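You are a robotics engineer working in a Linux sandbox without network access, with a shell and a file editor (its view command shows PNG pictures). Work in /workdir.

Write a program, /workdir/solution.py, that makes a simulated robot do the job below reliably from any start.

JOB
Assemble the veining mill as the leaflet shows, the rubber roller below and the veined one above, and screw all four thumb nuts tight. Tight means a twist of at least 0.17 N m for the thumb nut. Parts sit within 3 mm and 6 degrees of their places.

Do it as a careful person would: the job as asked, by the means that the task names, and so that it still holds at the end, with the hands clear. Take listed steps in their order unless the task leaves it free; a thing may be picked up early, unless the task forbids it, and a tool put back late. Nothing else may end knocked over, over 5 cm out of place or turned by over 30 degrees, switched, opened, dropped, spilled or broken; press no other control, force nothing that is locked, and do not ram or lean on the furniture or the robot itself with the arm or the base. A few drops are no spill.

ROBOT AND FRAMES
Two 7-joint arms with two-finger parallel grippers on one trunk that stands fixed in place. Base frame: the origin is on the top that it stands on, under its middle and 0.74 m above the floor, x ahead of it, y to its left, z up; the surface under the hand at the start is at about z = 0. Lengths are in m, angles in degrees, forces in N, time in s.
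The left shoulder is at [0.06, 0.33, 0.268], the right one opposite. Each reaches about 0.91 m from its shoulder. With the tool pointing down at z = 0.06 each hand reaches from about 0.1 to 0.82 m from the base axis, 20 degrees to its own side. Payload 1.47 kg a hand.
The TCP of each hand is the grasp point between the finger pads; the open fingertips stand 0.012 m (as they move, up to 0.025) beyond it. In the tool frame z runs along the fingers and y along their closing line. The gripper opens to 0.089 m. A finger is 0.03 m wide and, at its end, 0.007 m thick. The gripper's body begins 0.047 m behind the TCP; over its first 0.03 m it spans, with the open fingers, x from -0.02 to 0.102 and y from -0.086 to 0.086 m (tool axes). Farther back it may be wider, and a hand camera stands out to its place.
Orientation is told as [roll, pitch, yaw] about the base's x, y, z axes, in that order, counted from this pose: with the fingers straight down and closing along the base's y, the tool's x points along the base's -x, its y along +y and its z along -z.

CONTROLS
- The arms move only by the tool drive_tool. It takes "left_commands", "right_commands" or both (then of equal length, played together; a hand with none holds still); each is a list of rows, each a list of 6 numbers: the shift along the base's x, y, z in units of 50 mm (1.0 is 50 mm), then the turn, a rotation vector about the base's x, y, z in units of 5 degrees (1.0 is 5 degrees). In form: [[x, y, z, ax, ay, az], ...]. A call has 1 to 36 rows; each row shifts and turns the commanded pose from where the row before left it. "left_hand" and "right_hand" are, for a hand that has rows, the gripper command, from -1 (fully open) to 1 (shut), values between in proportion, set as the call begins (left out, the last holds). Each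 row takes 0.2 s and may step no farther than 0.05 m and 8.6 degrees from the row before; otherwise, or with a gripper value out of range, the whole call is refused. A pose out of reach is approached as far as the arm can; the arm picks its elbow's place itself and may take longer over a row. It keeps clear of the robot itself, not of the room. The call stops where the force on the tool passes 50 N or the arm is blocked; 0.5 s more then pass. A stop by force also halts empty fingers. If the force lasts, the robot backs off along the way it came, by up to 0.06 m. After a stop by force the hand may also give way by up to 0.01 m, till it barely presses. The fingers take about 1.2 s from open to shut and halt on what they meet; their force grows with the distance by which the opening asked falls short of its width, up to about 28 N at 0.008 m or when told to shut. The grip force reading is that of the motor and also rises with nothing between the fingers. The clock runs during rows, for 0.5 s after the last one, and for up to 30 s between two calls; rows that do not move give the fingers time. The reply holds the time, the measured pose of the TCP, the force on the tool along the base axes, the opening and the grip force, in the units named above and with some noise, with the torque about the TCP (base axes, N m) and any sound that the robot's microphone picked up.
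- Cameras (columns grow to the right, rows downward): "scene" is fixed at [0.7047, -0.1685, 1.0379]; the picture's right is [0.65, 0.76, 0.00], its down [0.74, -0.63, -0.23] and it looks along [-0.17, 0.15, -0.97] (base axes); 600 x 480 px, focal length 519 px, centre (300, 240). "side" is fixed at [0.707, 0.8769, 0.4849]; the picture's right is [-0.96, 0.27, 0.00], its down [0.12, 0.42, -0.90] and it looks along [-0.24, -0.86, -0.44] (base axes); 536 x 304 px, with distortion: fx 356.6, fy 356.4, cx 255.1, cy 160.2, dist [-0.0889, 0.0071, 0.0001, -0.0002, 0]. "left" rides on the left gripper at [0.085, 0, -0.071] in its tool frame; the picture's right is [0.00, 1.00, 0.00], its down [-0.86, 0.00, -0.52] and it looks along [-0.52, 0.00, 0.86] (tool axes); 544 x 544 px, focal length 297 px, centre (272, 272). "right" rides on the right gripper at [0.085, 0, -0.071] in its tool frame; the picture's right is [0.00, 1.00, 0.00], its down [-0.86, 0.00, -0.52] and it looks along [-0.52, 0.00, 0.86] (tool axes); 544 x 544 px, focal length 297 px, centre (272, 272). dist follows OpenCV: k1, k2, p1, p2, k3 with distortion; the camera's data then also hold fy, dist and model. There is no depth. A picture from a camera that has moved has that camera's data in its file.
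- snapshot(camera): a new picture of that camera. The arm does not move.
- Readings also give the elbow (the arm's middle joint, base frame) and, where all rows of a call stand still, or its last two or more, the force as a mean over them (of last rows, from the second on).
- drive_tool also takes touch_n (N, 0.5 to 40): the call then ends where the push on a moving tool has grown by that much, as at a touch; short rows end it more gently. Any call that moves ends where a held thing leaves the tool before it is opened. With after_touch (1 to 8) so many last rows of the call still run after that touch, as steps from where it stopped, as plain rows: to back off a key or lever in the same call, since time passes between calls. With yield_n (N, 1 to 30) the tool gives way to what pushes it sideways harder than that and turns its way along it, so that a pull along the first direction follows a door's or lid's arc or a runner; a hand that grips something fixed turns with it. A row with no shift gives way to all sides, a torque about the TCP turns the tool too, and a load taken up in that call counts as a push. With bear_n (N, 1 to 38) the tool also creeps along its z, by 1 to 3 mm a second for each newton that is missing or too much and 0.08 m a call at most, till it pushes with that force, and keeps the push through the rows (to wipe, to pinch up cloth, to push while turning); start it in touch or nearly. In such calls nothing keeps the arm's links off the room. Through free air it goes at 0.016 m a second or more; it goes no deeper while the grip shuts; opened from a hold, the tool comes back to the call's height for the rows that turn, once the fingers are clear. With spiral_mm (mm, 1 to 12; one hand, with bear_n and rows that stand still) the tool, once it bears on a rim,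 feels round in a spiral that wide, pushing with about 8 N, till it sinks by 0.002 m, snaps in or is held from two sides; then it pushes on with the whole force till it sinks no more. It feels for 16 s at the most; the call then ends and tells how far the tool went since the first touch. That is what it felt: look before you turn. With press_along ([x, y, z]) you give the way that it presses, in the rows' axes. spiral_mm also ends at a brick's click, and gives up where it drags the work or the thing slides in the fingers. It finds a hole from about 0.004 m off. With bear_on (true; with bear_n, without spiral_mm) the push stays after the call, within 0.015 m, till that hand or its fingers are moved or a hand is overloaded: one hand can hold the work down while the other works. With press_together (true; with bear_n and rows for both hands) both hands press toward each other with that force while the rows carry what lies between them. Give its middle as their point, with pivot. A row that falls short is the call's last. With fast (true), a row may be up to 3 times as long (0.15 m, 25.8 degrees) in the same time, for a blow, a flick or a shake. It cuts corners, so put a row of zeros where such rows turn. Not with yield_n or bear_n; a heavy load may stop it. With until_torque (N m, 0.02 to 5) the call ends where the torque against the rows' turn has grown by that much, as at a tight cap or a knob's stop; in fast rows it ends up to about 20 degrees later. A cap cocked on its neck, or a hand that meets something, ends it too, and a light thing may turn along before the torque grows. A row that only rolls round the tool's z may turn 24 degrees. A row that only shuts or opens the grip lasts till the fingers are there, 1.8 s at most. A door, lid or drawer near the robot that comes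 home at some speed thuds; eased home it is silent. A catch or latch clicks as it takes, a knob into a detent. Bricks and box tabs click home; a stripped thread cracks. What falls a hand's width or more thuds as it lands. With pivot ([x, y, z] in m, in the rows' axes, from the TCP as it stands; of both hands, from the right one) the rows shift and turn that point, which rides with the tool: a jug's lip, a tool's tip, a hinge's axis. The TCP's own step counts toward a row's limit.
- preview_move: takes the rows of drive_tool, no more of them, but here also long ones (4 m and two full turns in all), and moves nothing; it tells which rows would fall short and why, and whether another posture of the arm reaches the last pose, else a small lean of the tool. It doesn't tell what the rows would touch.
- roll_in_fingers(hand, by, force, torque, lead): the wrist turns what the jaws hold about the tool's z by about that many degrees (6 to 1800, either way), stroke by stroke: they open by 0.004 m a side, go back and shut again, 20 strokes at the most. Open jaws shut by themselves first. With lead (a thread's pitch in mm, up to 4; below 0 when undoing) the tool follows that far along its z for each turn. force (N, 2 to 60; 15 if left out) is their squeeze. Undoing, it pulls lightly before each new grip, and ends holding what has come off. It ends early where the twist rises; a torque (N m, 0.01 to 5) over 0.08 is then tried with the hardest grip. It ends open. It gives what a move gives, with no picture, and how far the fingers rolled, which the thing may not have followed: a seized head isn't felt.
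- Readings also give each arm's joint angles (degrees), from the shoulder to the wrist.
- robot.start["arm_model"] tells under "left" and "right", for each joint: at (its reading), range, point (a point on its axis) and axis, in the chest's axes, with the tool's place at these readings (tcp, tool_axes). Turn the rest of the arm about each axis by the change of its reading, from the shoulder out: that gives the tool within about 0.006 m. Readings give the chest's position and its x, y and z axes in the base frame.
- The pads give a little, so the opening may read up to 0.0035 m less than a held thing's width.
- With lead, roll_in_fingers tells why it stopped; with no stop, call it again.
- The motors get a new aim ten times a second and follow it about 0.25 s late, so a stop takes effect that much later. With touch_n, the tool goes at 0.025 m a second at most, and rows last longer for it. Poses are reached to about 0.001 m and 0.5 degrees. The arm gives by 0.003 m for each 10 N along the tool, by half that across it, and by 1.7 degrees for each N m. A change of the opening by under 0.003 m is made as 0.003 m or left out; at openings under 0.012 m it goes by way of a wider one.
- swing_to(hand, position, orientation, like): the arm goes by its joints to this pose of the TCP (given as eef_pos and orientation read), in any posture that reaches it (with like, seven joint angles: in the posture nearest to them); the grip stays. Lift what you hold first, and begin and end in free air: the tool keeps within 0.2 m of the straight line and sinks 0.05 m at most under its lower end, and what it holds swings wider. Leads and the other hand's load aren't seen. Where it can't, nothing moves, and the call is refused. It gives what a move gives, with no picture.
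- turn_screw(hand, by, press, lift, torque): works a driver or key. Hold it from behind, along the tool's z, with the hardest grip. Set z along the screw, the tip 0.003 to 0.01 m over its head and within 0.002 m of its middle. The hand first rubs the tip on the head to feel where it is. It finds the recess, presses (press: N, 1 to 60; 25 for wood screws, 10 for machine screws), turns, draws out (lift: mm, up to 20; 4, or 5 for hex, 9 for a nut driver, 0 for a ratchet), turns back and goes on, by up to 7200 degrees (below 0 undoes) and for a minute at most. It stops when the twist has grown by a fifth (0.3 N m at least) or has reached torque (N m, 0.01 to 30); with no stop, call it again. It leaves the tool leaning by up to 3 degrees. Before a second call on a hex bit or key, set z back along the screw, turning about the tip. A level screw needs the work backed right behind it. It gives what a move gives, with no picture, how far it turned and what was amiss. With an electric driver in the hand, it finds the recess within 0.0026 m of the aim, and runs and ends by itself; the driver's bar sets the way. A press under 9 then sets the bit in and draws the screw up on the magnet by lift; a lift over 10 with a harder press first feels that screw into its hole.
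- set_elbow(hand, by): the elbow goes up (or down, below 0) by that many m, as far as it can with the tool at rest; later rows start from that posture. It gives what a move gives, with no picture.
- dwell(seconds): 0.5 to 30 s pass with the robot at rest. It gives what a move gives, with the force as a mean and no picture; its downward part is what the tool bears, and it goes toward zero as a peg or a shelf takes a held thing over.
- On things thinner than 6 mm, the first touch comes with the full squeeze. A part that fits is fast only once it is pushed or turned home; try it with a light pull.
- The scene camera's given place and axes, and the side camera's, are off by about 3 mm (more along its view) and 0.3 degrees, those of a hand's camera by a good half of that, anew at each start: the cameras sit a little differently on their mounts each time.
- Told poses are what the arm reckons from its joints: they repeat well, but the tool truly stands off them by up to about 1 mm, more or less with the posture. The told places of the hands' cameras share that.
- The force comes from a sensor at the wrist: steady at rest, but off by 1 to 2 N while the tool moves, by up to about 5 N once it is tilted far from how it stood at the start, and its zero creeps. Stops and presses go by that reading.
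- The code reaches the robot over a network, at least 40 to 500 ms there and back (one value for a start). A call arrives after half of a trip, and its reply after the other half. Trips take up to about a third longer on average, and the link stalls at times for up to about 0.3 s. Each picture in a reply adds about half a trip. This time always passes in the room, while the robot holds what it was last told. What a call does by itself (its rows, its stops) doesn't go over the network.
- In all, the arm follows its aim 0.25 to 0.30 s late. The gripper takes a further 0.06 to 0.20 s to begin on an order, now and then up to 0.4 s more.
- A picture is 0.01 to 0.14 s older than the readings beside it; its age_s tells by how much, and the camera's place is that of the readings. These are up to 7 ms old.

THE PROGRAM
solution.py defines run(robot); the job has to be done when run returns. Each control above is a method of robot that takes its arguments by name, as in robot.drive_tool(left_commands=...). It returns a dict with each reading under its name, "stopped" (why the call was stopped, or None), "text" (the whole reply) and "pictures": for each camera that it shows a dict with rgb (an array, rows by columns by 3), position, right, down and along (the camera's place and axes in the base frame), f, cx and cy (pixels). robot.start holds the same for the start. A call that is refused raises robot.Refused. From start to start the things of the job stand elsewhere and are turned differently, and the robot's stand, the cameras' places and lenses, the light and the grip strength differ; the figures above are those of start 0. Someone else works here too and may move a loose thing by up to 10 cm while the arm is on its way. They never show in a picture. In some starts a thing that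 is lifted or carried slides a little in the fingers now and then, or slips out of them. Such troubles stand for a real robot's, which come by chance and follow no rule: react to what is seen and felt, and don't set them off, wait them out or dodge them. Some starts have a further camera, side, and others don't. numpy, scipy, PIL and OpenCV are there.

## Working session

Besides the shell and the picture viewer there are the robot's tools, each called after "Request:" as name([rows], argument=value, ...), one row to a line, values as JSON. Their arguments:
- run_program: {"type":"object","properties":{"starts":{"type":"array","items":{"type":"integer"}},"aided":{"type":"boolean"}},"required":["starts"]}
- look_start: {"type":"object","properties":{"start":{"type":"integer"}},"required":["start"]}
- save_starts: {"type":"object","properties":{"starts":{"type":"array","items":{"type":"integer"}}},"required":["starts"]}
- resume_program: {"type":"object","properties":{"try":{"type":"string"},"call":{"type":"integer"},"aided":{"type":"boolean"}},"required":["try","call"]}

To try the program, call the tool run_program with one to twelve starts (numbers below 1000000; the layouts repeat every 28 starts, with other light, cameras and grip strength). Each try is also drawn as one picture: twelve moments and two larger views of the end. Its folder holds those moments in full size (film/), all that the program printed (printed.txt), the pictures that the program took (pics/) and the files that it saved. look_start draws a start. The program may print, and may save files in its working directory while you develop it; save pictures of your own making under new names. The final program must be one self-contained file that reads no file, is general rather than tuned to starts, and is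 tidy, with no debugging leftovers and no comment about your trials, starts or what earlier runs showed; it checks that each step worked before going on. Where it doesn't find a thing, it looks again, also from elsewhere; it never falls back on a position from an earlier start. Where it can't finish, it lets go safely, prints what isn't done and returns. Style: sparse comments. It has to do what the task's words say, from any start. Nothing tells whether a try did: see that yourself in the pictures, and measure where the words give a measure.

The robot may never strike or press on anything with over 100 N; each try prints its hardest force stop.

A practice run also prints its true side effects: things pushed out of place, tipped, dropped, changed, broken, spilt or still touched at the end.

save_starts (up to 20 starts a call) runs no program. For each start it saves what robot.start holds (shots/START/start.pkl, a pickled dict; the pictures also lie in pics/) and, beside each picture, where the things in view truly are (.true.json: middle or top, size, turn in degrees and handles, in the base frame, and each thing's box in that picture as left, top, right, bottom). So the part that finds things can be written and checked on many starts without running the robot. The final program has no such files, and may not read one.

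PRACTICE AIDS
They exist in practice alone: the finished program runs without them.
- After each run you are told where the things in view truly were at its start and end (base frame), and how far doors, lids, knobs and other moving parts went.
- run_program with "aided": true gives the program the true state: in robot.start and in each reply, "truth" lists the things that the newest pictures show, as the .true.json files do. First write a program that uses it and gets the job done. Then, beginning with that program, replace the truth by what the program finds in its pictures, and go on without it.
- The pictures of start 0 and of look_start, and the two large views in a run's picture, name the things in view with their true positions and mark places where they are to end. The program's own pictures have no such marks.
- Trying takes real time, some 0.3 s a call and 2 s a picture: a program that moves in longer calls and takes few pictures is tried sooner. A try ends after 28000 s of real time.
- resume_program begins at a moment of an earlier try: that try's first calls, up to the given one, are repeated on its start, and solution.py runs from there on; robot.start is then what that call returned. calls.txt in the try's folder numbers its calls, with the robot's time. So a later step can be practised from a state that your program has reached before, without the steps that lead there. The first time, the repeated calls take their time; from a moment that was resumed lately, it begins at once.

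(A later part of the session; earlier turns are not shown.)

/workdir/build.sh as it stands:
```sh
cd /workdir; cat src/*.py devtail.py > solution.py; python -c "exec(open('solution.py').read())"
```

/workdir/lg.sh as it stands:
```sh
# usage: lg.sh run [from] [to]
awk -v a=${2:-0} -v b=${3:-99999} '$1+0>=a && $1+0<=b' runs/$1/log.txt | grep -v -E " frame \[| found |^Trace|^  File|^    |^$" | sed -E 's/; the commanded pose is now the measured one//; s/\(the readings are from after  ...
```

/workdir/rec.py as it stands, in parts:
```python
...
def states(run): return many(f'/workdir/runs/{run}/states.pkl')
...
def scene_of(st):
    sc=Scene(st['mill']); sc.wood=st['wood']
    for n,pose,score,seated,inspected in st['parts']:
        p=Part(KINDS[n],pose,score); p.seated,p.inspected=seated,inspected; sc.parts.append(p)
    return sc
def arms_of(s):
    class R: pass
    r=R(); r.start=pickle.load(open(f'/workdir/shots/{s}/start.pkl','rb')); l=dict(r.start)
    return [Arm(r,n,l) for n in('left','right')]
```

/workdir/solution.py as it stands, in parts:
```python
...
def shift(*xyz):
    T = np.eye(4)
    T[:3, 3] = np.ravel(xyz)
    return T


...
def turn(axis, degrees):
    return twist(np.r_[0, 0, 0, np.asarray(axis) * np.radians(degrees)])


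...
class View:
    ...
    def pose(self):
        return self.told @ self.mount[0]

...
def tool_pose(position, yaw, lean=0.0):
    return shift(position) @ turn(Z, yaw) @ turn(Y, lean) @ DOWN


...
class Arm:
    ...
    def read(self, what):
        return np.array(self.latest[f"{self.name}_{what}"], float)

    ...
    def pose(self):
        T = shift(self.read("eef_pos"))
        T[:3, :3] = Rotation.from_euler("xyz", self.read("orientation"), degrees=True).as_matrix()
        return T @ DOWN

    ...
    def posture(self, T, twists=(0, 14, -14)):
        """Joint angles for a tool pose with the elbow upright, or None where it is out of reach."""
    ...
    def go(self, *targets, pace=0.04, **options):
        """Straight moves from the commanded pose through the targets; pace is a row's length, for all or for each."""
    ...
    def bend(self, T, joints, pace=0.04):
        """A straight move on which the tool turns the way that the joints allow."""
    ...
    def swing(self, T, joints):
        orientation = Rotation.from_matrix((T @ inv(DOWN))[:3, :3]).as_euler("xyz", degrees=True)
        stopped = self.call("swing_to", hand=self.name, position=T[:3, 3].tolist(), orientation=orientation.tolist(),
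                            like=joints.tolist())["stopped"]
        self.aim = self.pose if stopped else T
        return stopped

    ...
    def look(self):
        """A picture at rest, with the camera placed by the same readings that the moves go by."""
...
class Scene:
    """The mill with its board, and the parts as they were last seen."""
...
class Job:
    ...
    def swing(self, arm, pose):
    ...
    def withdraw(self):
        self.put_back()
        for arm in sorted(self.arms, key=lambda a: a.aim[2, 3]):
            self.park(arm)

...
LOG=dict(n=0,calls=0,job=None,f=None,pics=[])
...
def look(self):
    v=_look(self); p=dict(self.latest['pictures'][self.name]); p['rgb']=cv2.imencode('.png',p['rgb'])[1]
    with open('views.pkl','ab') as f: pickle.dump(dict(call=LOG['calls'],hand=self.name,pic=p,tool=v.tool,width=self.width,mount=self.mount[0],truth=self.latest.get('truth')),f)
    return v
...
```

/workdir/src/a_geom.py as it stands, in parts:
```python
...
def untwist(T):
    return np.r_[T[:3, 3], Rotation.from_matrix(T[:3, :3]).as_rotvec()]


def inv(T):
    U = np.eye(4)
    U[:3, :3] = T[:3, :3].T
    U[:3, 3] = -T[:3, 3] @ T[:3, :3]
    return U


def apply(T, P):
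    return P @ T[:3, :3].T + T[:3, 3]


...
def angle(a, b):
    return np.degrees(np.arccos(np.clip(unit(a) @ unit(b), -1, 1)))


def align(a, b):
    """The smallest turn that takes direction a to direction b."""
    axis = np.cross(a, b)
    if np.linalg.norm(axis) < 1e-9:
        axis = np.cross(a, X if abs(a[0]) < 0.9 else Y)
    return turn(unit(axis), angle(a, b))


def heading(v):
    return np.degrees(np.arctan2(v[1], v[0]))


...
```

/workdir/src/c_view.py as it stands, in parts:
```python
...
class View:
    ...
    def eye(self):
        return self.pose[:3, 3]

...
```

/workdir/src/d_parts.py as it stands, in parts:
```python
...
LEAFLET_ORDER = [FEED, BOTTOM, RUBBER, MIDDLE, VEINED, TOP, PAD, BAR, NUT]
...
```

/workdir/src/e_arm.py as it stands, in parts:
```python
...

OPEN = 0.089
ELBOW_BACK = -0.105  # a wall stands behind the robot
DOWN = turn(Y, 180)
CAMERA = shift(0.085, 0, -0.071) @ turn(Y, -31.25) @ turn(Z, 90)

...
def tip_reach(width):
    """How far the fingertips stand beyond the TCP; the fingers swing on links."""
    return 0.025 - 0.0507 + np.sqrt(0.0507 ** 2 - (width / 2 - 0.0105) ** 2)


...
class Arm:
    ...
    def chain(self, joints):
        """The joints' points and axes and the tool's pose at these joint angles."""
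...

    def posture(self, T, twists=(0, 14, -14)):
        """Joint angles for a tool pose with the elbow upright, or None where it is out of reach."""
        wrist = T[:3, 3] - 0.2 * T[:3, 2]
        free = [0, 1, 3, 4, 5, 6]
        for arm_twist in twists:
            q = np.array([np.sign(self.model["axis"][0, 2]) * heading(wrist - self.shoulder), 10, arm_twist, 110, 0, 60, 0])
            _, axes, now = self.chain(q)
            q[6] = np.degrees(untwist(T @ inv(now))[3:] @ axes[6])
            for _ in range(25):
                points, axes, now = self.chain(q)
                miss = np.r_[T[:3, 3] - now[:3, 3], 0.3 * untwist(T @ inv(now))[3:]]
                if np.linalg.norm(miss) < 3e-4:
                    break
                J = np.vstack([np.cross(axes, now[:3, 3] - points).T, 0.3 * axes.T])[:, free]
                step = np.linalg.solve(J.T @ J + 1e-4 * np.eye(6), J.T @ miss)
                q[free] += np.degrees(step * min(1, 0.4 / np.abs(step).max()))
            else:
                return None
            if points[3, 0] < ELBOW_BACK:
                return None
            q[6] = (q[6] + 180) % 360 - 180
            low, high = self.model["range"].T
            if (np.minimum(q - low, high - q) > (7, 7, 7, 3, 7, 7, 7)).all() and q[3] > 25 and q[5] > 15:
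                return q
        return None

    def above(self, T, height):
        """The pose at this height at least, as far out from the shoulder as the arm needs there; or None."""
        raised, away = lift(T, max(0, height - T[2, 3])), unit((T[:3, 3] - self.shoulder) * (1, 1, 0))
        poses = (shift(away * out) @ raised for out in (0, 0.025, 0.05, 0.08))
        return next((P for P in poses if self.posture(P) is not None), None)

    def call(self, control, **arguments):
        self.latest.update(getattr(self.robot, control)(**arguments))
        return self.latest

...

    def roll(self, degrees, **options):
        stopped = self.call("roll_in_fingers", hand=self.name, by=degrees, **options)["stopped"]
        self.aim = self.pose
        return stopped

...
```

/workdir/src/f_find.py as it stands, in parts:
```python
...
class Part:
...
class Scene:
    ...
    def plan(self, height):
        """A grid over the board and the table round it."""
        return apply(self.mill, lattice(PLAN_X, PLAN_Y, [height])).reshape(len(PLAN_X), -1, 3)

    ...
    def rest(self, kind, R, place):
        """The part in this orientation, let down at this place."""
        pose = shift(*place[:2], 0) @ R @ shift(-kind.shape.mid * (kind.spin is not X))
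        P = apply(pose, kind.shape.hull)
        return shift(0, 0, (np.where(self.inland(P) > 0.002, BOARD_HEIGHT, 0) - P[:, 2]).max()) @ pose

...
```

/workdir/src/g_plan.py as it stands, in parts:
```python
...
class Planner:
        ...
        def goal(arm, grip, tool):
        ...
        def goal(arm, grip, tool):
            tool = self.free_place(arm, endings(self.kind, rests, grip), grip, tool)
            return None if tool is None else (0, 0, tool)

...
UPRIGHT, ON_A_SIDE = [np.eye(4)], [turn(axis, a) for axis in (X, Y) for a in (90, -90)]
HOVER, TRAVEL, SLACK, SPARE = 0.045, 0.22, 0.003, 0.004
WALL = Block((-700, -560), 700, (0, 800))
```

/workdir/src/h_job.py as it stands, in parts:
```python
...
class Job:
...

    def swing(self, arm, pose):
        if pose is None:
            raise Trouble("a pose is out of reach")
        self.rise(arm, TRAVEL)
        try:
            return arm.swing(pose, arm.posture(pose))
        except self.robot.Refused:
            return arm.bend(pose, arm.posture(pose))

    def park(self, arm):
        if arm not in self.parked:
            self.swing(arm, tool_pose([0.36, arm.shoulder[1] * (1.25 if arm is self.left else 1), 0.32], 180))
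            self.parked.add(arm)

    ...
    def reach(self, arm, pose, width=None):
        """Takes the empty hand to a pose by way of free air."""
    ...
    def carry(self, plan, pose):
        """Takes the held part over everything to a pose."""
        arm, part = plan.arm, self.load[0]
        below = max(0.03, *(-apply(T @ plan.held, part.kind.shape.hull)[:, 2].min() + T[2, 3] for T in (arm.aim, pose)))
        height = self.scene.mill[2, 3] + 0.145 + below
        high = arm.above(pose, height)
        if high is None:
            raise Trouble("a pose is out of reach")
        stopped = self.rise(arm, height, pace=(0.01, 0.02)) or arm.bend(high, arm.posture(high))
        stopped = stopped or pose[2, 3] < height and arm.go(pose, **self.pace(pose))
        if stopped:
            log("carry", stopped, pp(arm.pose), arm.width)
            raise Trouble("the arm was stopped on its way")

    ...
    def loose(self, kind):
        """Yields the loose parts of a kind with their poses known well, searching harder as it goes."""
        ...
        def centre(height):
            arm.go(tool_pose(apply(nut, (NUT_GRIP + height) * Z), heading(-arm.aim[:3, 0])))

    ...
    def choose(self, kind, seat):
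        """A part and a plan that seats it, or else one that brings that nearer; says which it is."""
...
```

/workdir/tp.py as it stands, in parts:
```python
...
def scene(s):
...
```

View /workdir/v/a.png

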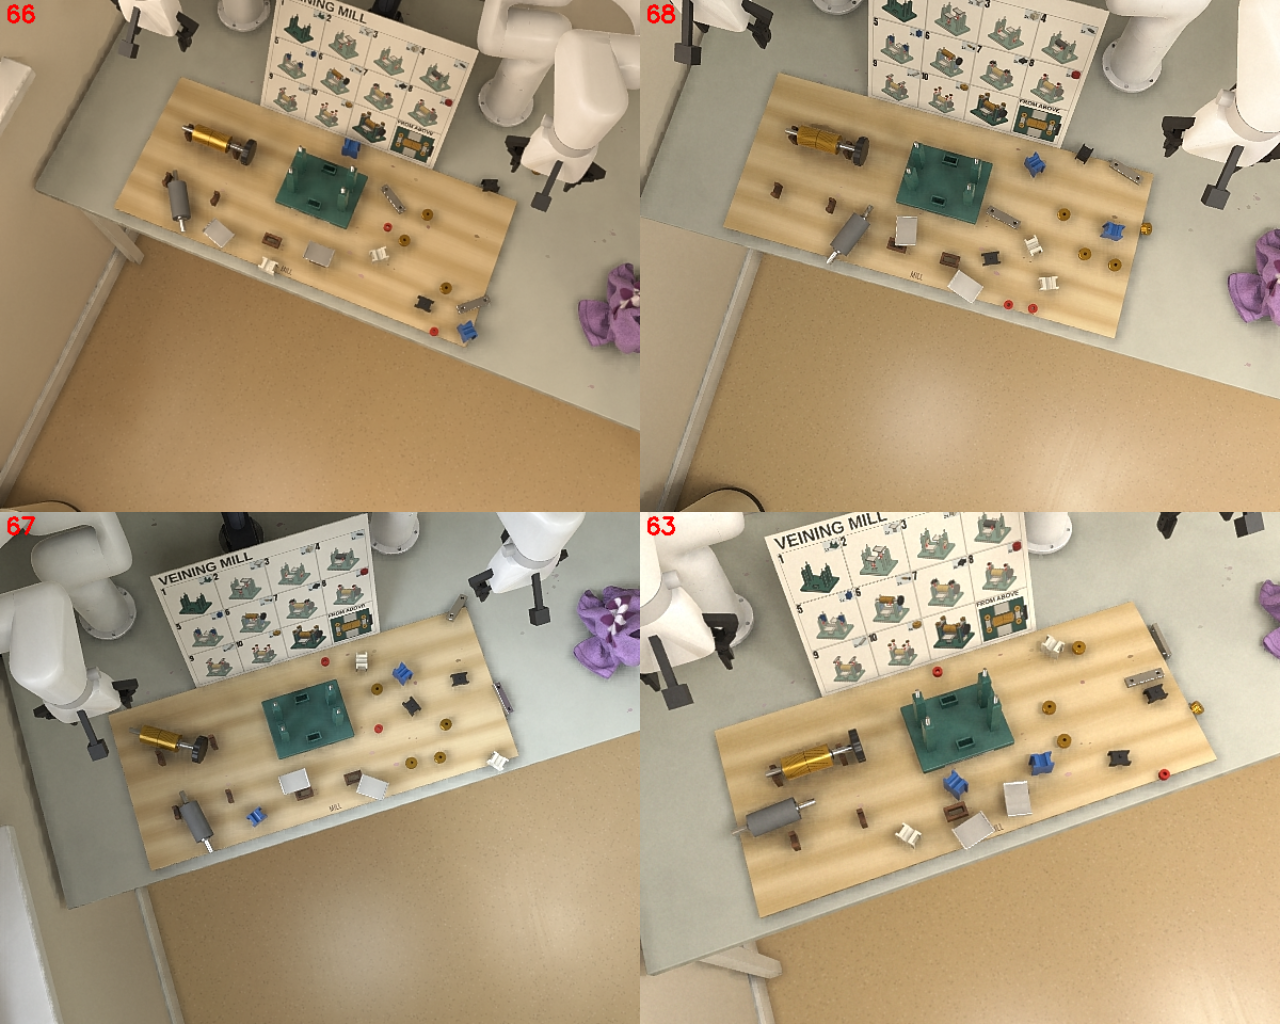

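```bash
cd /workdir && sh build.sh && cat >> solution.py <<'E'
def main(robot):
    job=LOG['job']=Job(robot)
    job.withdraw(); L,R=job.arms
    job.scene=Scene(shift(0.425,0.02,0.009)@turn(Z,90))
    P=tool_pose([0.2,0.12,0.42],180+45,0)
    job.swing(R,P); print(R.pose[:3,3])
    ims=[]
    def shot(tag):
        v=R.look(); q=L.read('joint angles'); print(tag,q,L.read('elbow')); im=v.rgb[:,:,::-1].copy(); cv2.putText(im,f'{tag} {q[:3]}',(5,20),0,0.6,(0,0,255),2); ims.append(im)
    shot('park')
    for a in (0,30):
        job.swing(L,tool_pose([0.06+0.4*np.cos(np.radians(a)),0.33+0.4*np.sin(np.radians(a)),0.25],180)); shot(a)
    job.swing(L,tool_pose([0.386,0.441,0.22],90)); L.go(tool_pose([0.386,0.441,0.11],90)); shot('c90')
    for yaw in (180,270):
        T=tool_pose([0.386,0.441,0.11],yaw); L.bend(T,L.posture(T)); shot(yaw)
    cv2.imwrite('gap.png',np.vstack([np.hstack(ims[:3]),np.hstack(ims[3:])]))
E
```

```text
(no output)
```

Request:
run_program(starts=[63], aided=true)

```text
start 63: the program ran to its end; ended at 33 s after 21 calls; force stops 0; side effects: mill leaflet is still touched; picture: runs/023_start63/film.png
truly, at the start (base frame, m): feed plate middle [0.626, -0.023, 0.036], turned 104.0 degrees; bottom bearing middle [0.59, -0.123, 0.022], turned -52.0 degrees; middle bearing middle [0.535, -0.021, 0.03], turned 117.0 degrees; top bearing middle [0.579, 0.265, 0.02], turned -17.0 degrees; spring pad middle [0.31, 0.023, 0.015], turned -18.0 degrees; yoke bar middle [0.448, 0.376, 0.014], turned 178.0 degrees; feed plate middle [0.6, 0.063, 0.036], turned 167.0 degrees; bottom bearing middle [0.336, 0.239, 0.022], turned -53.0 degrees; middle bearing middle [0.547, 0.13, 0.03], turned -9.0 degrees; top bearing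 middle [0.486, 0.379, 0.02], turned -179.0 degrees; spring pad middle [0.632, 0.326, 0.015], turned 47.0 degrees; yoke bar middle [0.386, 0.441, 0.009], turned 37.0 degrees; rubber roller middle [0.486, -0.324, 0.029], turned -87.0 degrees; veined roller middle [0.415, -0.234, 0.043], turned 90.0 degrees; thumb nut middle [0.517, 0.187, 0.017], turned -138.0 degrees; thumb nut middle [0.448, 0.187, 0.017], turned -58.0 degrees
truly, at the end (base frame, m): feed plate middle [0.626, -0.023, 0.036], turned 104.0 degrees; bottom bearing middle [0.59, -0.123, 0.022], turned -52.0 degrees; middle bearing middle [0.535, -0.021, 0.03], turned 117.0 degrees; top bearing middle [0.579, 0.265, 0.02], turned -17.0 degrees; spring pad middle [0.31, 0.023, 0.015], turned -18.0 degrees; yoke bar middle [0.448, 0.376, 0.014], turned 178.0 degrees; feed plate middle [0.6, 0.063, 0.036], turned 167.0 degrees; bottom bearing middle [0.336, 0.239, 0.022], turned -53.0 degrees; middle bearing middle [0.547, 0.13, 0.03], turned -9.0 degrees; top bearing middle [0.486, 0.379, 0.02], turned -179.0 degrees; spring pad middle [0.632, 0.326, 0.015], turned 47.0 degrees; yoke bar middle [0.386, 0.441, 0.009], turned 37.0 degrees; rubber roller middle [0.495, -0.324, 0.029], turned -87.0 degrees; veined roller middle [0.415, -0.234, 0.043], turned 90.0 degrees; thumb nut middle [0.517, 0.187, 0.017], turned -138.0 degrees; thumb nut middle [0.448, 0.187, 0.017], turned -58.0 degrees
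[0.1988 0.1207 0.42  ]
park [-14.7 -32.9  -0.5 131.7  -0.3  81.2 -15.3] [-0.052   0.3009  0.5431]
0 [ -0.4 -14.2   0.3 128.2   0.1  66.   -0.3] [0.039  0.3298 0.5651]
30 [-28.7 -14.1  -1.3 128.1  -0.3  66.  -30. ] [0.0411 0.3214 0.5649]
c90 [ -18.4  -12.9   -0.4  152.     0.    41.  -108.7] [0.046  0.326  0.5651]
180 [-27.6 -13.    8.9 152.1   3.3  40.7 -21.3] [0.0501 0.3161 0.565 ]
270 [-40.9 -13.8  22.6 151.9   8.1  41.1  64.8] [0.056  0.2999 0.564 ]
```

View /workdir/runs/023_start63/gap.png

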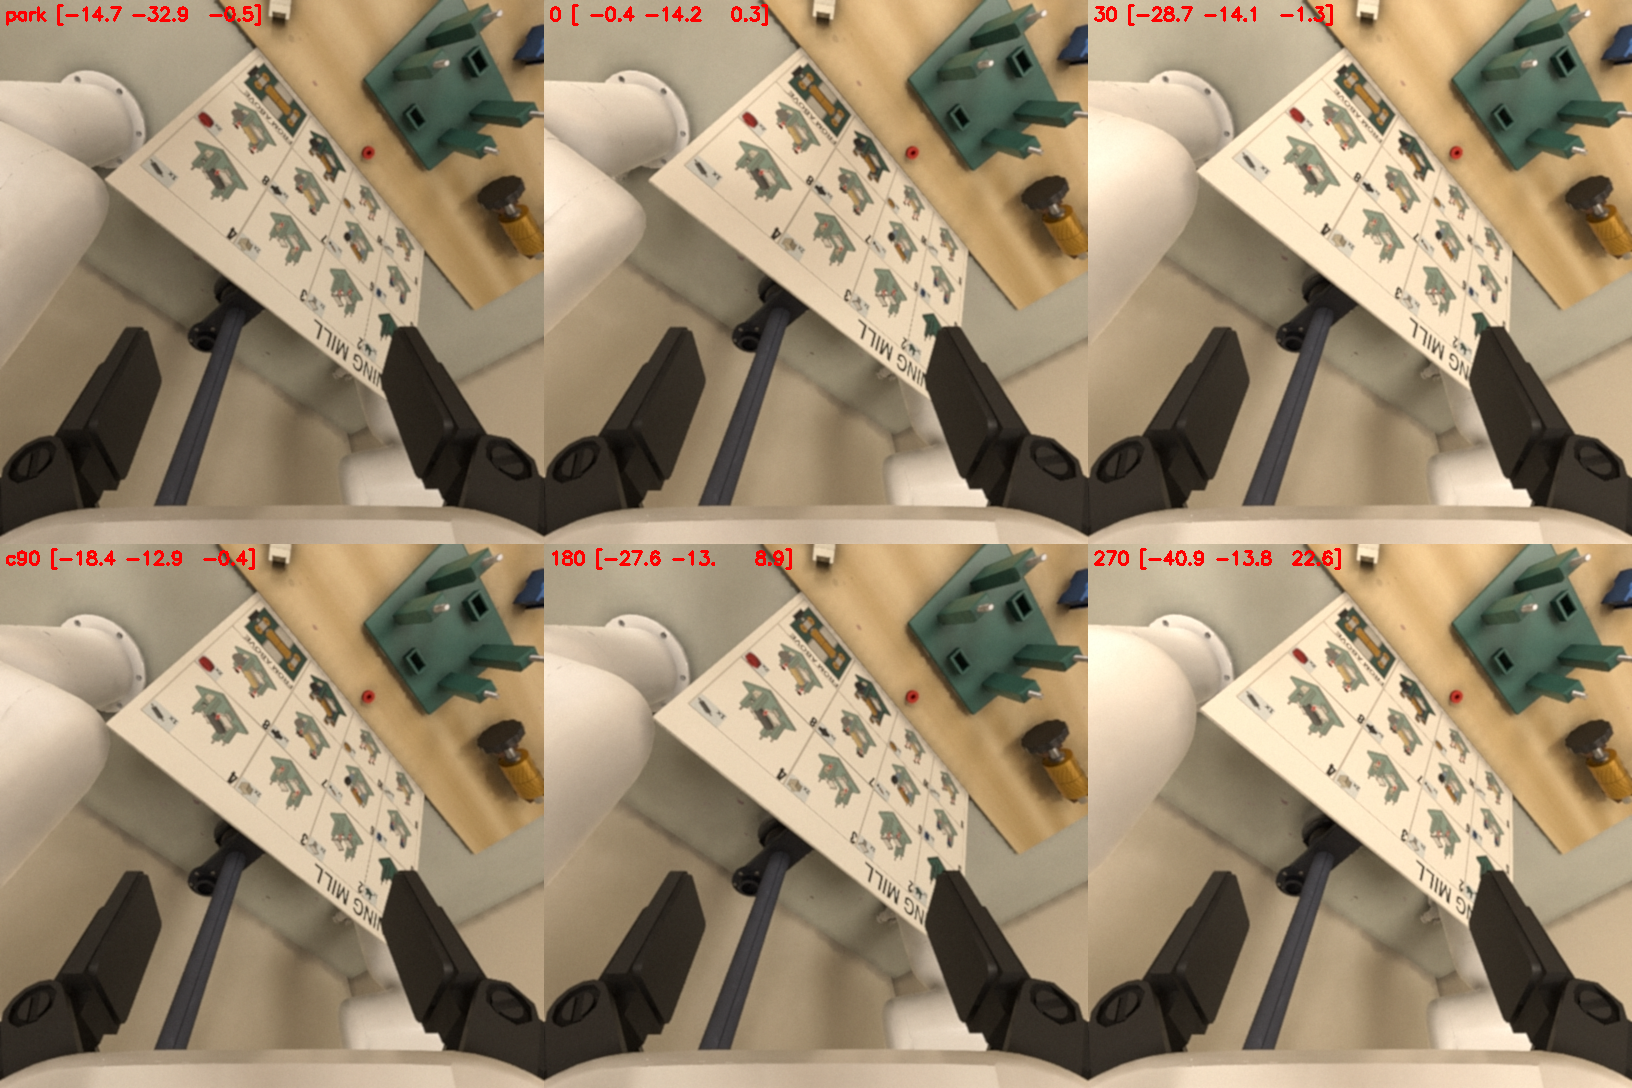

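```bash
cd /workdir && python - <<'E'
def sub(f,a,b,n=1):
    s=open(f).read(); assert s.count(a)>=1,(f,a); assert n!=1 or s.count(a)==1,(f,a,s.count(a)); open(f,'w').write(s.replace(a,b))
f='src/e_arm.py'
sub(f,"ELBOW_BACK = -0.105  # a wall stands behind the robot\n","""ELBOW_BACK = -0.105  # a wall stands behind the robot
LEFTMOST = {"left": 3, "right": 90}  # turned further, the left shoulder's housing meets the leaflet
""")
s=open(f).read()
a=s.index("    def posture(self"); b=s.index("    def above(self")
s=s[:a]+'''    def posture(self, T):
        """Joint angles for a tool pose with the elbow upright, or None where it is out of reach."""
        way, sign = heading(T[:3, 3] - 0.2 * T[:3, 2] - self.shoulder), np.sign(self.model["axis"][0, 2])
        for facing in np.minimum(way + np.array([0, -14, 14]), LEFTMOST[self.name]):
            q = np.array([sign * facing, 10, sign * (way - facing), 110, 0, 60, 0])
            _, axes, now = self.chain(q)
            q[6] = np.degrees(untwist(T @ inv(now))[3:] @ axes[6])
            for _ in range(25):
                points, axes, now = self.chain(q)
                miss = np.r_[T[:3, 3] - now[:3, 3], 0.3 * untwist(T @ inv(now))[3:]]
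                if np.linalg.norm(miss) < 3e-4:
                    break
                J = np.vstack([np.cross(axes, now[:3, 3] - points).T, 0.3 * axes.T])[:, 1:]
                step = np.linalg.solve(J.T @ J + 1e-4 * np.eye(6), J.T @ miss)
                q[1:] += np.degrees(step * min(1, 0.4 / np.abs(step).max()))
            else:
                return None
            if points[3, 0] < ELBOW_BACK:
                return None
            q[6] = (q[6] + 180) % 360 - 180
            low, high = self.model["range"].T
            if (np.minimum(q - low, high - q) > (7, 7, 7, 3, 7, 7, 7)).all() and q[3] > 25 and q[5] > 15:
                return q
        return None

'''+s[b:]
open(f,'w').write(s)
E
cat > t.py <<'E'
from rec import *
L,R=arms_of(1)
def sink(arm,A,B):
    a,b=arm.posture(A),arm.posture(B)
    if a is None or b is None: return None
    P=np.array([arm.chain(a+s*(b-a))[2] for s in np.linspace(0,1,21)])
    return round((P[:,2,3].min()-min(A[2,3],B[2,3]))*1e3), round(max(angle(T[:3,2],-Z) for T in P)), a.round(), b.round()
M=tool_pose([0.425,0.02,0.19],180)
for p in ([0.33,0.34],[0.64,0.44],[0.3,0.44],[0.64,0.0],[0.32,0.0],[0.5,0.3],[0.32,0.2]):
    print(p,sink(L,L.above(tool_pose([*p,0.05],150),0.19),M))
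for p in ([0.35,-0.3],[0.62,-0.36],[0.62,-0.05]): print(p,sink(R,tool_pose([*p,0.19],150),M))
for lean in (-30,30,-50,50): print(lean,sink(L,tool_pose([0.45,0.44,0.19],180,lean),tool_pose([0.45,0.3,0.19],180,-lean)),sink(L,tool_pose([0.45,0.44,0.19],90,lean),tool_pose([0.45,0.3,0.19],90,-lean)))
for yaw in (90,135,180,225,270):
  for lean in (0,-15,15,-30,30):
    q=L.posture(tool_pose([0.196,0.448,0.025],yaw,lean))
    if q is not None: print(yaw,lean,q.round())
E
OMP_NUM_THREADS=1 python t.py
```

```text
[0.33, 0.34] (0, 0, array([ -2., -39.,  -0., 157.,  -0.,  62., -32.]), array([ 40.,   4.,  -0., 119.,  -0.,  57.,  40.]))
[0.64, 0.44] (0, 1, array([ -3.,  25., -10.,  90.,   4.,  65., -44.]), array([ 40.,   4.,  -0., 119.,  -0.,  57.,  40.]))
[0.3, 0.44] (0, 3, array([ -3., -37., -20., 154., -13.,  62., -43.]), array([ 40.,   4.,  -0., 119.,  -0.,  57.,  40.]))
[0.64, 0.0] (0, 0, array([30., 44., -0., 60.,  0., 76., -0.]), array([ 40.,   4.,  -0., 119.,  -0.,  57.,  40.]))
[0.32, 0.0] (0, 0, array([ 52.,  -7.,  -0., 131.,  -0.,  56.,  22.]), array([ 40.,   4.,  -0., 119.,  -0.,  57.,  40.]))
[0.5, 0.3] (0, 0, array([  4.,  -3.,  -0., 127.,  -0.,  56., -26.]), array([ 40.,   4.,  -0., 119.,  -0.,  57.,  40.]))
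[0.32, 0.2] (0, 0, array([ 27., -34.,  -0., 154.,  -0.,  60.,  -3.]), array([ 40.,   4.,  -0., 119.,  -0.,  57.,  40.]))
[0.35, -0.3] (0, 0, array([  6., -34.,  -0., 154.,  -0.,  60.,  36.]), array([ 44.,   9.,  -0., 113.,   0.,  59.,  44.]))
[0.62, -0.36] (0, 0, array([-3., 19., -0., 99.,  0., 62., 27.]), array([ 44.,   9.,  -0., 113.,   0.,  59.,  44.]))
[0.62, -0.05] (0, 0, array([27., 33., -0., 78.,  0., 69., 57.]), array([ 44.,   9.,  -0., 113.,   0.,  59.,  44.]))
-30 (-13, 30, array([ -3.,  14., -10., 105.,  -4.,  90., -12.]), array([  6., -29.,  -2., 163., -11.,  16.,  13.])) (-25, 30, array([ -1., -10.,  -0., 138., -37.,  57., -70.]), array([  -3.,   -9.,   -8.,  135.,   32.,   63., -118.]))
30 (-14, 30, array([ -3., -26., -16., 160.,   8.,  17., -26.]), array([  4.,  12.,  -0., 108.,   2.,  90.,   3.])) (-21, 30, array([  -3.,    1.,  -27.,  124.,   27.,   73., -132.]), array([ 18.,  -5.,   1., 131., -30.,  68., -55.]))
-50 None (-58, 50, array([  6.,  -4.,   2., 137., -54.,  69., -51.]), array([  -3.,   -0.,  -17.,  132.,   48.,   77., -134.]))
50 None (-44, 50, array([  -3.,   15.,  -37.,  115.,   43.,   94., -146.]), array([ 25.,   4.,   3., 126., -43.,  82., -42.]))
90 15 [  -3.  -37.  -67.  175.  -39.   44. -116.]
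90 30 [  -3.  -14.  -59.  167.    5.   47. -152.]
135 -30 [ -3. -17. -15. 175. -45.  46. -24.]
180 -15 [ -3. -24. -39. 174. -36.  43.  -7.]
180 -30 [ -3.  -7. -25. 164. -21.  51. -10.]
225 -15 [ -3. -24. -48. 173. -27.  43.  22.]
225 -30 [ -3.  -4. -40. 161.  -2.  52.   4.]
270 -15 [ -3. -37. -67. 175. -40.  44.  64.]
270 -30 [ -3. -14. -59. 167.   5.  47.  28.]
```

```bash
cd /workdir && python - <<'E'
def sub(f,a,b,n=1):
    s=open(f).read(); assert s.count(a)>=1,(f,a); assert n!=1 or s.count(a)==1,(f,a,s.count(a)); open(f,'w').write(s.replace(a,b))
f='src/e_arm.py'
s=open(f).read()
a=s.index("    def swing(self"); b=s.index("    def roll(self")
s=s[:a]+'''    def swing(self, T):
        """Goes to a pose by the joints, or in a straight line where the tool would dip on that way."""
        joints = self.posture(T)
        heights = [self.chain(q)[2][2, 3] for q in np.linspace(self.read("joint angles"), joints, 11)]
        if min(heights) < min(heights[0], heights[-1], TRAVEL) - 0.008:
            return self.bend(T, joints)
        orientation = Rotation.from_matrix((T @ inv(DOWN))[:3, :3]).as_euler("xyz", degrees=True)
        try:
            stopped = self.call("swing_to", hand=self.name, position=T[:3, 3].tolist(), orientation=orientation.tolist(),
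                                like=joints.tolist())["stopped"]
        except self.robot.Refused:
            return self.bend(T, joints)
        self.aim = self.pose if stopped else T
        return stopped

'''+s[b:]
s=s.replace("OPEN = 0.089\n","OPEN, TRAVEL = 0.089, 0.22\n")
open(f,'w').write(s)
sub('src/g_plan.py',"HOVER, TRAVEL, SLACK, SPARE = 0.045, 0.22, 0.003, 0.004","HOVER, SLACK, SPARE = 0.045, 0.003, 0.004")
f='src/h_job.py'
sub(f,"""        try:
            return arm.swing(pose, arm.posture(pose))
        except self.robot.Refused:
            return arm.bend(pose, arm.posture(pose))
""","""        return arm.swing(pose)
""")
sub(f,"[0.36, arm.shoulder[1] * (1.25 if arm is self.left else 1), 0.32]","[0.37, arm.shoulder[1] * (1.2 if arm is self.left else 1), 0.32]")
sub(f,"0.145 + below","0.155 + below")
sub(f,"arm.bend(high, arm.posture(high))","arm.swing(high)")
sub(f,"arm.bend(pose, arm.posture(pose))","arm.swing(pose)")
E
cat > sim.py <<'E'
from rec import *
def log(*a,**k): pass
def fake(run,s=1,k=-1):
    job=Job.__new__(Job); job.arms=arms_of(s); job.left,job.right=job.arms; job.scene=scene_of(states(run)[k]); job.failed=[]
    for p in job.scene.parts: p.inspected=True
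    job.loose=lambda kind: [p for p in job.scene.parts if p.kind is kind and not p.seated]
    return job
def show(pl,part):
    G=inv(pl.held); tip=apply(G,np.array([0,0,tip_reach(pl.width)]))*1e3
    return f'{pl.arm.name[0]} c{pl.cost:.1f} lean {angle(pl.tool[:3,2],-Z):.0f}->{angle(pl.goal[:3,2],-Z):.0f} w{pl.width*1e3:.0f} open {pl.opening*1e3:.0f} tip {tip.round(1)} end tilt {Part(part.kind,pl.goal@pl.held).tilt:.0f} at {pl.goal[:3,3].round(2)}'
def play(job,kinds=LEAFLET_ORDER,name='',verbose=False):
    sc=job.scene
    for kind in kinds:
        for seat in kind.seats:
            for n in range(5):
                t=time.time()
                try: part,plan,direct=job.choose(kind,seat)
                except Trouble as e: print(name,kind.name,'TROUBLE',e,[(p.centre.round(3),round(p.tilt)) for p in job.loose(kind)],f'{time.time()-t:.0f}s'); break
                if verbose or not direct or n or part.tilt>30 or time.time()-t>6: print(name,f'{part.kind.name:14s} t{part.tilt:.0f} {part.centre.round(2)} {time.time()-t:.1f}s','' if direct else 'ASIDE',show(plan,part),flush=True)
                if direct: part.pose=sc.mill@seat; part.seated=True; break
                T=plan.goal@plan.held; R=T.copy(); R[:3,3]=0
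                k=np.abs(R[2,:3]).argmax(); R=align(R[:3,k]*np.sign(R[2,k]),Z)@R
                part.pose=sc.rest(part.kind,R,apply(T,part.kind.shape.mid))
if __name__=='__main__':
    for run in sys.argv[1:]: play(fake(run),name=run[9:])
E
(OMP_NUM_THREADS=1 python sim.py 021_start{57,58,59,60,61,63} > o1.txt 2>&1 &  OMP_NUM_THREADS=1 python sim.py 021_start{66,67,68,70,71,72} > o2.txt 2>&1; wait); cat o1.txt o2.txt
```

```text
Traceback (most recent call last):
  File "/workdir/sim.py", line 25, in <module>
    for run in sys.argv[1:]: play(fake(run),name=run[9:])
                             ~~~~^^^^^^^^^^^^^^^^^^^^^^^^
  File "/workdir/sim.py", line 17, in play
    try: part,plan,direct=job.choose(kind,seat)
                          ~~~~~~~~~~^^^^^^^^^^^
  File "/workdir/src/h_job.py", line 373, in choose
    log("plan", kind.name, bool(direct), plan and (plan.arm.name, round(float(plan.cost), 1), round(float(plan.opening), 3), pp(plan.tool), pp(inv(plan.held)), pp(plan.goal)))
    ^^^
NameError: name 'log' is not defined
Traceback (most recent call last):
  File "/workdir/sim.py", line 25, in <module>
    for run in sys.argv[1:]: play(fake(run),name=run[9:])
                             ~~~~^^^^^^^^^^^^^^^^^^^^^^^^
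  File "/workdir/sim.py", line 17, in play
    try: part,plan,direct=job.choose(kind,seat)
                          ~~~~~~~~~~^^^^^^^^^^^
  File "/workdir/src/h_job.py", line 373, in choose
    log("plan", kind.name, bool(direct), plan and (plan.arm.name, round(float(plan.cost), 1), round(float(plan.opening), 3), pp(plan.tool), pp(inv(plan.held)), pp(plan.goal)))
    ^^^
NameError: name 'log' is not defined
```

```bash
cd /workdir && sed -i '1s/.*/exec(open("\/workdir\/rec.py").read())/' sim.py && (OMP_NUM_THREADS=1 python sim.py 021_start{57,58,59,60,61,63} > o1.txt 2>&1 &  OMP_NUM_THREADS=1 python sim.py 021_start{66,67,68,70,71,72} > o2.txt 2>&1; wait); cat o1.txt o2.txt
```

```text
57 middle bearing t20 [0.27 0.34 0.03] 24.8s ASIDE l c2.3 lean 10->18 w24 open 40 tip [ 0.   5.1 29.8] end tilt 12 at [0.41 0.26 0.07]
57 middle bearing t0 [0.4  0.26 0.03] 0.1s  l c0.1 lean 0->0 w24 open 40 tip [ 0.  0. 29.] end tilt 0 at [0.42 0.08 0.1 ]
57 spring pad     t0 [0.45 0.34 0.01] 12.3s  l c2.6 lean 10->10 w17 open 33 tip [0.  4.2 4.8] end tilt 0 at [ 0.42 -0.04  0.14]
57 spring pad     t0 [0.38 0.35 0.01] 12.9s  l c2.6 lean 10->10 w17 open 33 tip [0.  4.2 4.8] end tilt 0 at [0.42 0.08 0.14]
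57 yoke bar       t0 [0.52 0.05 0.01] 1.0s ASIDE l c2.4 lean 0->0 w72 open 88 tip [-4.  0.  1.] end tilt 0 at [0.53 0.18 0.03]
57 yoke bar       t0 [0.52 0.18 0.01] 0.1s  l c0.1 lean 0->0 w18 open 34 tip [0.  0.  2.5] end tilt 0 at [ 0.42 -0.04  0.15]
57 thumb nut      t90 [0.51 0.44 0.01] 0.3s ASIDE l c5.6 lean 30->36 w24 open 40 tip [0.  2.9 7.8] end tilt 24 at [0.51 0.35 0.04]
57 thumb nut      t0 [0.5  0.36 0.02] 0.3s  l c0.1 lean 0->0 w24 open 40 tip [0. 0. 5.] end tilt 0 at [0.45 0.08 0.16]
57 thumb nut      t89 [0.45 0.44 0.01] 0.3s ASIDE l c5.5 lean 29->36 w24 open 40 tip [0.  2.9 7.8] end tilt 24 at [0.46 0.35 0.04]
57 thumb nut      t0 [0.46 0.36 0.02] 0.3s  l c0.1 lean 0->0 w24 open 40 tip [0. 0. 5.] end tilt 0 at [0.4  0.08 0.16]
58 spring pad     t0 [0.63 0.25 0.01] 12.6s  l c2.6 lean 10->10 w17 open 33 tip [-0.  -4.2  4.8] end tilt 0 at [ 0.43 -0.04  0.14]
58 spring pad     t0 [0.51 0.42 0.01] 11.8s  l c2.6 lean 10->10 w17 open 33 tip [-0.  -4.2  4.8] end tilt 0 at [0.42 0.08 0.14]
58 thumb nut      t89 [0.36 0.44 0.01] 0.3s ASIDE l c5.2 lean 29->36 w24 open 40 tip [0.  2.9 7.8] end tilt 24 at [0.42 0.35 0.04]
58 thumb nut      t0 [0.42 0.36 0.02] 0.3s  l c0.1 lean 0->0 w24 open 40 tip [-0. -0.  5.] end tilt 0 at [0.4  0.08 0.16]
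59 spring pad     t0 [0.5  0.32 0.01] 12.2s  l c2.6 lean 10->10 w17 open 33 tip [0.  4.2 4.8] end tilt 0 at [ 0.42 -0.04  0.14]
59 spring pad     t89 [0.45 0.45 0.01] 0.4s ASIDE l c6.2 lean 9->56 w17 open 33 tip [ 0.   3.4 13. ] end tilt 24 at [0.53 0.35 0.04]
59 spring pad     t0 [0.53 0.36 0.01] 12.0s  l c2.6 lean 10->10 w17 open 33 tip [-0.  -4.2  4.8] end tilt 0 at [0.42 0.08 0.14]
59 yoke bar TROUBLE no yoke bar is to be seen [] 0s
60 spring pad     t0 [0.63 0.17 0.01] 12.3s  l c2.6 lean 10->10 w17 open 33 tip [0.  4.2 4.8] end tilt 0 at [ 0.43 -0.04  0.14]
60 spring pad     t89 [0.27 0.38 0.01] 1.1s ASIDE l c8.9 lean 31->24 w17 open 33 tip [-0.  -2.4 -2.4] end tilt 36 at [0.42 0.33 0.04]
60 spring pad     t0 [0.43 0.32 0.01] 14.2s  l c2.6 lean 10->10 w17 open 33 tip [0.  4.2 4.8] end tilt 0 at [0.43 0.08 0.14]
61 spring pad     t45 [0.36 0.44 0.01] 2.6s ASIDE l c3.2 lean 25->8 w17 open 33 tip [-0.  -7.   1.4] end tilt 12 at [0.45 0.35 0.04]
61 spring pad     t0 [0.45 0.36 0.01] 13.1s  l c2.6 lean 10->10 w17 open 33 tip [-0.  -4.2  4.8] end tilt 0 at [0.43 0.08 0.14]
63 spring pad     t0 [0.63 0.33 0.01] 12.8s  l c2.6 lean 10->10 w17 open 33 tip [-0.  -4.2  4.8] end tilt 0 at [ 0.43 -0.04  0.14]
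63 yoke bar       t90 [0.39 0.44 0.01] 0.2s ASIDE l c9.5 lean 20->46 w72 open 88 tip [ 1.8 -0.   8.1] end tilt 24 at [0.45 0.33 0.03]
63 yoke bar       t0 [0.45 0.34 0.01] 0.1s  l c0.1 lean 0->0 w18 open 34 tip [0.  0.  2.5] end tilt 0 at [0.43 0.08 0.15]
63 thumb nut      t43 [0.54 0.44 0.01] 0.2s  l c2.4 lean 38->5 w24 open 40 tip [-0.  -3.6  4.7] end tilt 0 at [0.39 0.08 0.16]
66 spring pad     t0 [0.63 0.36 0.01] 12.3s  l c2.6 lean 10->10 w17 open 33 tip [0.  4.2 4.8] end tilt 0 at [ 0.43 -0.04  0.14]
66 spring pad     t0 [0.45 0.19 0.01] 10.7s  l c2.6 lean 10->10 w17 open 33 tip [0.  4.2 4.8] end tilt 0 at [0.43 0.08 0.14]
66 thumb nut      t0 [0.2  0.45 0.01] 29.2s  l c4.1 lean 20->20 w24 open 40 tip [-0.  -5.3  6.6] end tilt 0 at [ 0.46 -0.04  0.16]
67 spring pad     t0 [0.31 0.09 0.01] 6.9s  l c2.7 lean 10->10 w17 open 33 tip [0.  4.2 4.8] end tilt 0 at [ 0.43 -0.04  0.14]
67 spring pad     t0 [0.49 0.16 0.01] 8.7s  l c2.6 lean 10->10 w17 open 33 tip [-0.  -4.2  4.8] end tilt 0 at [0.43 0.08 0.14]
68 spring pad     t0 [0.62 0.26 0.01] 11.9s  l c2.6 lean 10->10 w17 open 33 tip [0.  4.2 4.8] end tilt 0 at [ 0.43 -0.04  0.14]
68 spring pad     t0 [0.63 0.21 0.01] 12.4s  l c2.6 lean 10->10 w17 open 33 tip [-0.  -4.2  4.8] end tilt 0 at [0.43 0.08 0.14]
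68 thumb nut      t45 [0.4  0.44 0.01] 0.2s  l c2.8 lean 40->5 w24 open 40 tip [-0.  -3.6  4.7] end tilt 0 at [0.39 0.08 0.16]
70 spring pad     t0 [0.57 0.24 0.01] 11.8s  l c2.6 lean 10->10 w17 open 33 tip [-0.  -4.2  4.8] end tilt 0 at [ 0.42 -0.04  0.14]
70 spring pad     t0 [0.53 0.2  0.01] 23.9s  l c2.6 lean 10->10 w17 open 33 tip [0.  4.2 4.8] end tilt 0 at [0.43 0.08 0.14]
70 thumb nut      t59 [0.41 0.44 0.01] 0.4s  l c4.5 lean 39->20 w24 open 40 tip [-0.  -2.2  3.9] end tilt 0 at [0.39 0.08 0.16]
71 middle bearing t20 [0.28 0.36 0.03] 19.1s ASIDE l c2.3 lean 10->18 w24 open 40 tip [ 0.   5.1 29.8] end tilt 12 at [0.41 0.31 0.07]
71 middle bearing t0 [0.41 0.32 0.03] 0.1s  l c0.2 lean 0->0 w24 open 40 tip [ 0.  0. 29.] end tilt 0 at [0.43 0.08 0.1 ]
71 spring pad     t0 [ 0.31 -0.11  0.01] 8.4s  r c2.6 lean 10->10 w17 open 33 tip [0.  4.2 4.8] end tilt 0 at [ 0.43 -0.04  0.14]
72 bottom bearing t22 [0.64 0.08 0.02] 7.0s  l c14.3 lean 9->20 w24 open 40 tip [ 0.   5.3 15.7] end tilt 0 at [0.41 0.08 0.1 ]
72 spring pad     t0 [0.52 0.12 0.01] 13.5s  l c2.6 lean 10->10 w17 open 33 tip [0.  4.2 4.8] end tilt 0 at [ 0.43 -0.04  0.14]
72 spring pad     t0 [0.45 0.35 0.01] 12.4s  l c2.6 lean 10->10 w17 open 33 tip [0.  4.2 4.8] end tilt 0 at [0.43 0.08 0.14]
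```

```bash
cd /workdir && for r in 019_start3 019_start7; do W=200 sh lg.sh $r | grep -A9 "===== spring pad" | grep -v "inspect\|detour\|False None" | head -22; done; W=200 sh lg.sh 019_start7 | grep -B1 -A8 "===== yoke" | head -24
```

```text
 269 450.2 ===== spring pad [-58. 0. 98.] 
 269 450.2 plan spring pad True ('left',0.4,0.034,[496.7,318.9,38,180,0,104.2],[0,0,29,180,0,90],[424.3,-39.2,136.5,-180,-0,-0.1]) 
 273 455.4 hover [-0.0001 -0.0003 -0. ] 0.0 0.82 <o032>
 275 460.6 gripped 0.0181 21.7 [-0.3,0.2,-0.1,0.1,-0.1,-0.1] [-0.1 -0.2 -0.3] 
 279 466.4 in hand [-0,-2.1,0] [-0.12 -0.41 0.71] 0.73 <o033>
 281 469.9 down True height 5.8 stop 1.0 [-0.1 0. ] [0. 0.8 0. ] 
 283 472.4 down True height 5.7 stop 1.0 [-0.6 -0.2] [-0.1 0.8 0. ] 
 285 475.1 down True height 5.7 stop 1.0 [0.2 0.1] [-0.2 0.4 0.1] 
 287 478.1 down True height 5.6 stop 1.0 [-0.2 -0.2] [-0.6 0.8 0.3] 
 289 480.7 down True height 5.9 stop 1.0 [ 0. -0.4] [0.1 0.8 0.1] 
--
 296 489.1 ===== spring pad [58. 0. 98.] 
 308 507.6 hover [ 0.0009 -0. -0. ] 0.7 0.75 <o035>
 310 512.7 gripped 0.0167 22.1 [0.3,0.4,0.1,0.1,-0.2,-0.1] [-0.2 -0.2 -0.2] 
 314 516.7 in hand [-0,1.8,-0] [-1.05 -0.41 1.92] 0.79 <o036>
 315 519.8 stand False [-0.1,0.1,2.6,-0.2,-0.2,0.1] [-0.3 0.1 -0.1] 
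 271 459.4 ===== spring pad [-58. 0. 98.] 
 271 459.4 plan spring pad True ('left',0.4,0.034,[631.4,326.6,38,180,0,-0.2],[0,0,29,180,0,90],[424.3,-37.3,136.5,-180,-0,-0]) 
 275 463.8 hover [ 0.0005 -0.0002 -0. ] 0.0 0.63 <o034>
 277 468.9 gripped 0.0168 21.9 [-0.1,-0.2,0.1,-0.1,-0.1,-0.1] [-0.3 -0.2 0.7] 
 281 473.9 in hand [0,-0.4,-0] [-0.75 1.1 1.22] 0.66 <o035>
 283 478.5 down True height 1.2 stop 1.0 [ 0.8 -2. ] [ 3. -4.6 -1.8] 
 286 481.2 seated [0.1,0.9,2.7,-0.5,0.1,-0] 0.51 <o036>
 286 481.2 ===== spring pad [58. 0. 98.] 
 286 481.2 plan spring pad True ('left',1.2,0.034,[307.6,24.1,37.9,-180,-5,-19.2],[-0,-2.1,28.9,180,-5,90],[422.3,78.7,137.4,-180,-5,-0]) 
 290 485.9 hover [-0.0003 0.0005 -0. ] 0.0 0.62 <o037>
 292 491.0 gripped 0.0164 21.6 [-0.1,-0.2,0,-0.1,0.1,-0.1] [-0.2 -0.3 0.8] 
 296 495.2 in hand [0,-0.5,0] [0.67 1.02 0.84] 0.7 <o038>
 298 498.1 down False height 3.5 stop 2.0 [ 0.3 -1.7] [-0.2 -3.3 1.9] 
 301 500.6 seated [-0.2,1.1,2.4,-0.5,0.1,-0] 0.53 <o039>
 301 500.6 ===== yoke bar [-58. 0. 110.] 
 301 500.6 plan yoke bar True ('left',0.4,0.034,[447.7,377,36.5,180,-0,-92],[-0,-0,27.5,-180,0,-90],[424.3,-37.3,146.5,-180,-0,-0]) 
 305 506.8 hover [-0.0004 -0. -0. ] 0.1 0.56 <o040>
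 301 500.6 seated [-0.2,1.1,2.4,-0.5,0.1,-0] 0.53 <o039>
 301 500.6 ===== yoke bar [-58. 0. 110.] 
 301 500.6 plan yoke bar True ('left',0.4,0.034,[447.7,377,36.5,180,-0,-92],[-0,-0,27.5,-180,0,-90],[424.3,-37.3,146.5,-180,-0,-0]) 
 305 506.8 hover [-0.0004 -0. -0. ] 0.1 0.56 <o040>
 307 511.6 gripped 0.018 22.2 [-0.1,-0,-0.3,-0.2,0.1,0.1] [-0.3 -0.3 0.7] 
 311 517.2 in hand [-0,-0.5,-0] [0.31 1.16 0.78] 0.47 <o041>
 313 521.9 down False height 0.1 stop 0.0 [ 0.1 -1.2] [ 1.2 -2.8 2. ] 
 316 524.4 seated [0.5,-0.1,0.9,-0.4,0,-0.2] 0.55 <o042>
 316 524.4 ===== yoke bar [ 58. 0. 110.] 
 324 537.4 inspect yoke bar [0.3857 0.4413 0.0088] 89 0.43 
 324 537.4 plan yoke bar False None 
 324 537.4 detour yoke bar 4 ('left',4.1,[386.2,449.1,21.5,179.6,1,-92.8],[424.9,348.7,30.6,-180,0,-92.7]) 
 328 547.4 hover [-0.0007 -0.0002 -0. ] 0.1 0.37 <o043>
 330 553.0 gripped 0.072 22.0 [-0.7,-0.2,0.3,0,-0,-0.1] [ 0. -0.5 0.6] 
 334 558.8 in hand [0.2,-1.5,-0.2] [-1.17 0.71 1. ] 0.3 <o044>
 335 561.8 stand True [-0.4,-0.5,-0.2,-0.2,0.1,0.2] [-0.3 -0.5 0.7] 
 345 574.3 inspect yoke bar [0.4252 0.3409 0.018 ] 89 0.43 
```

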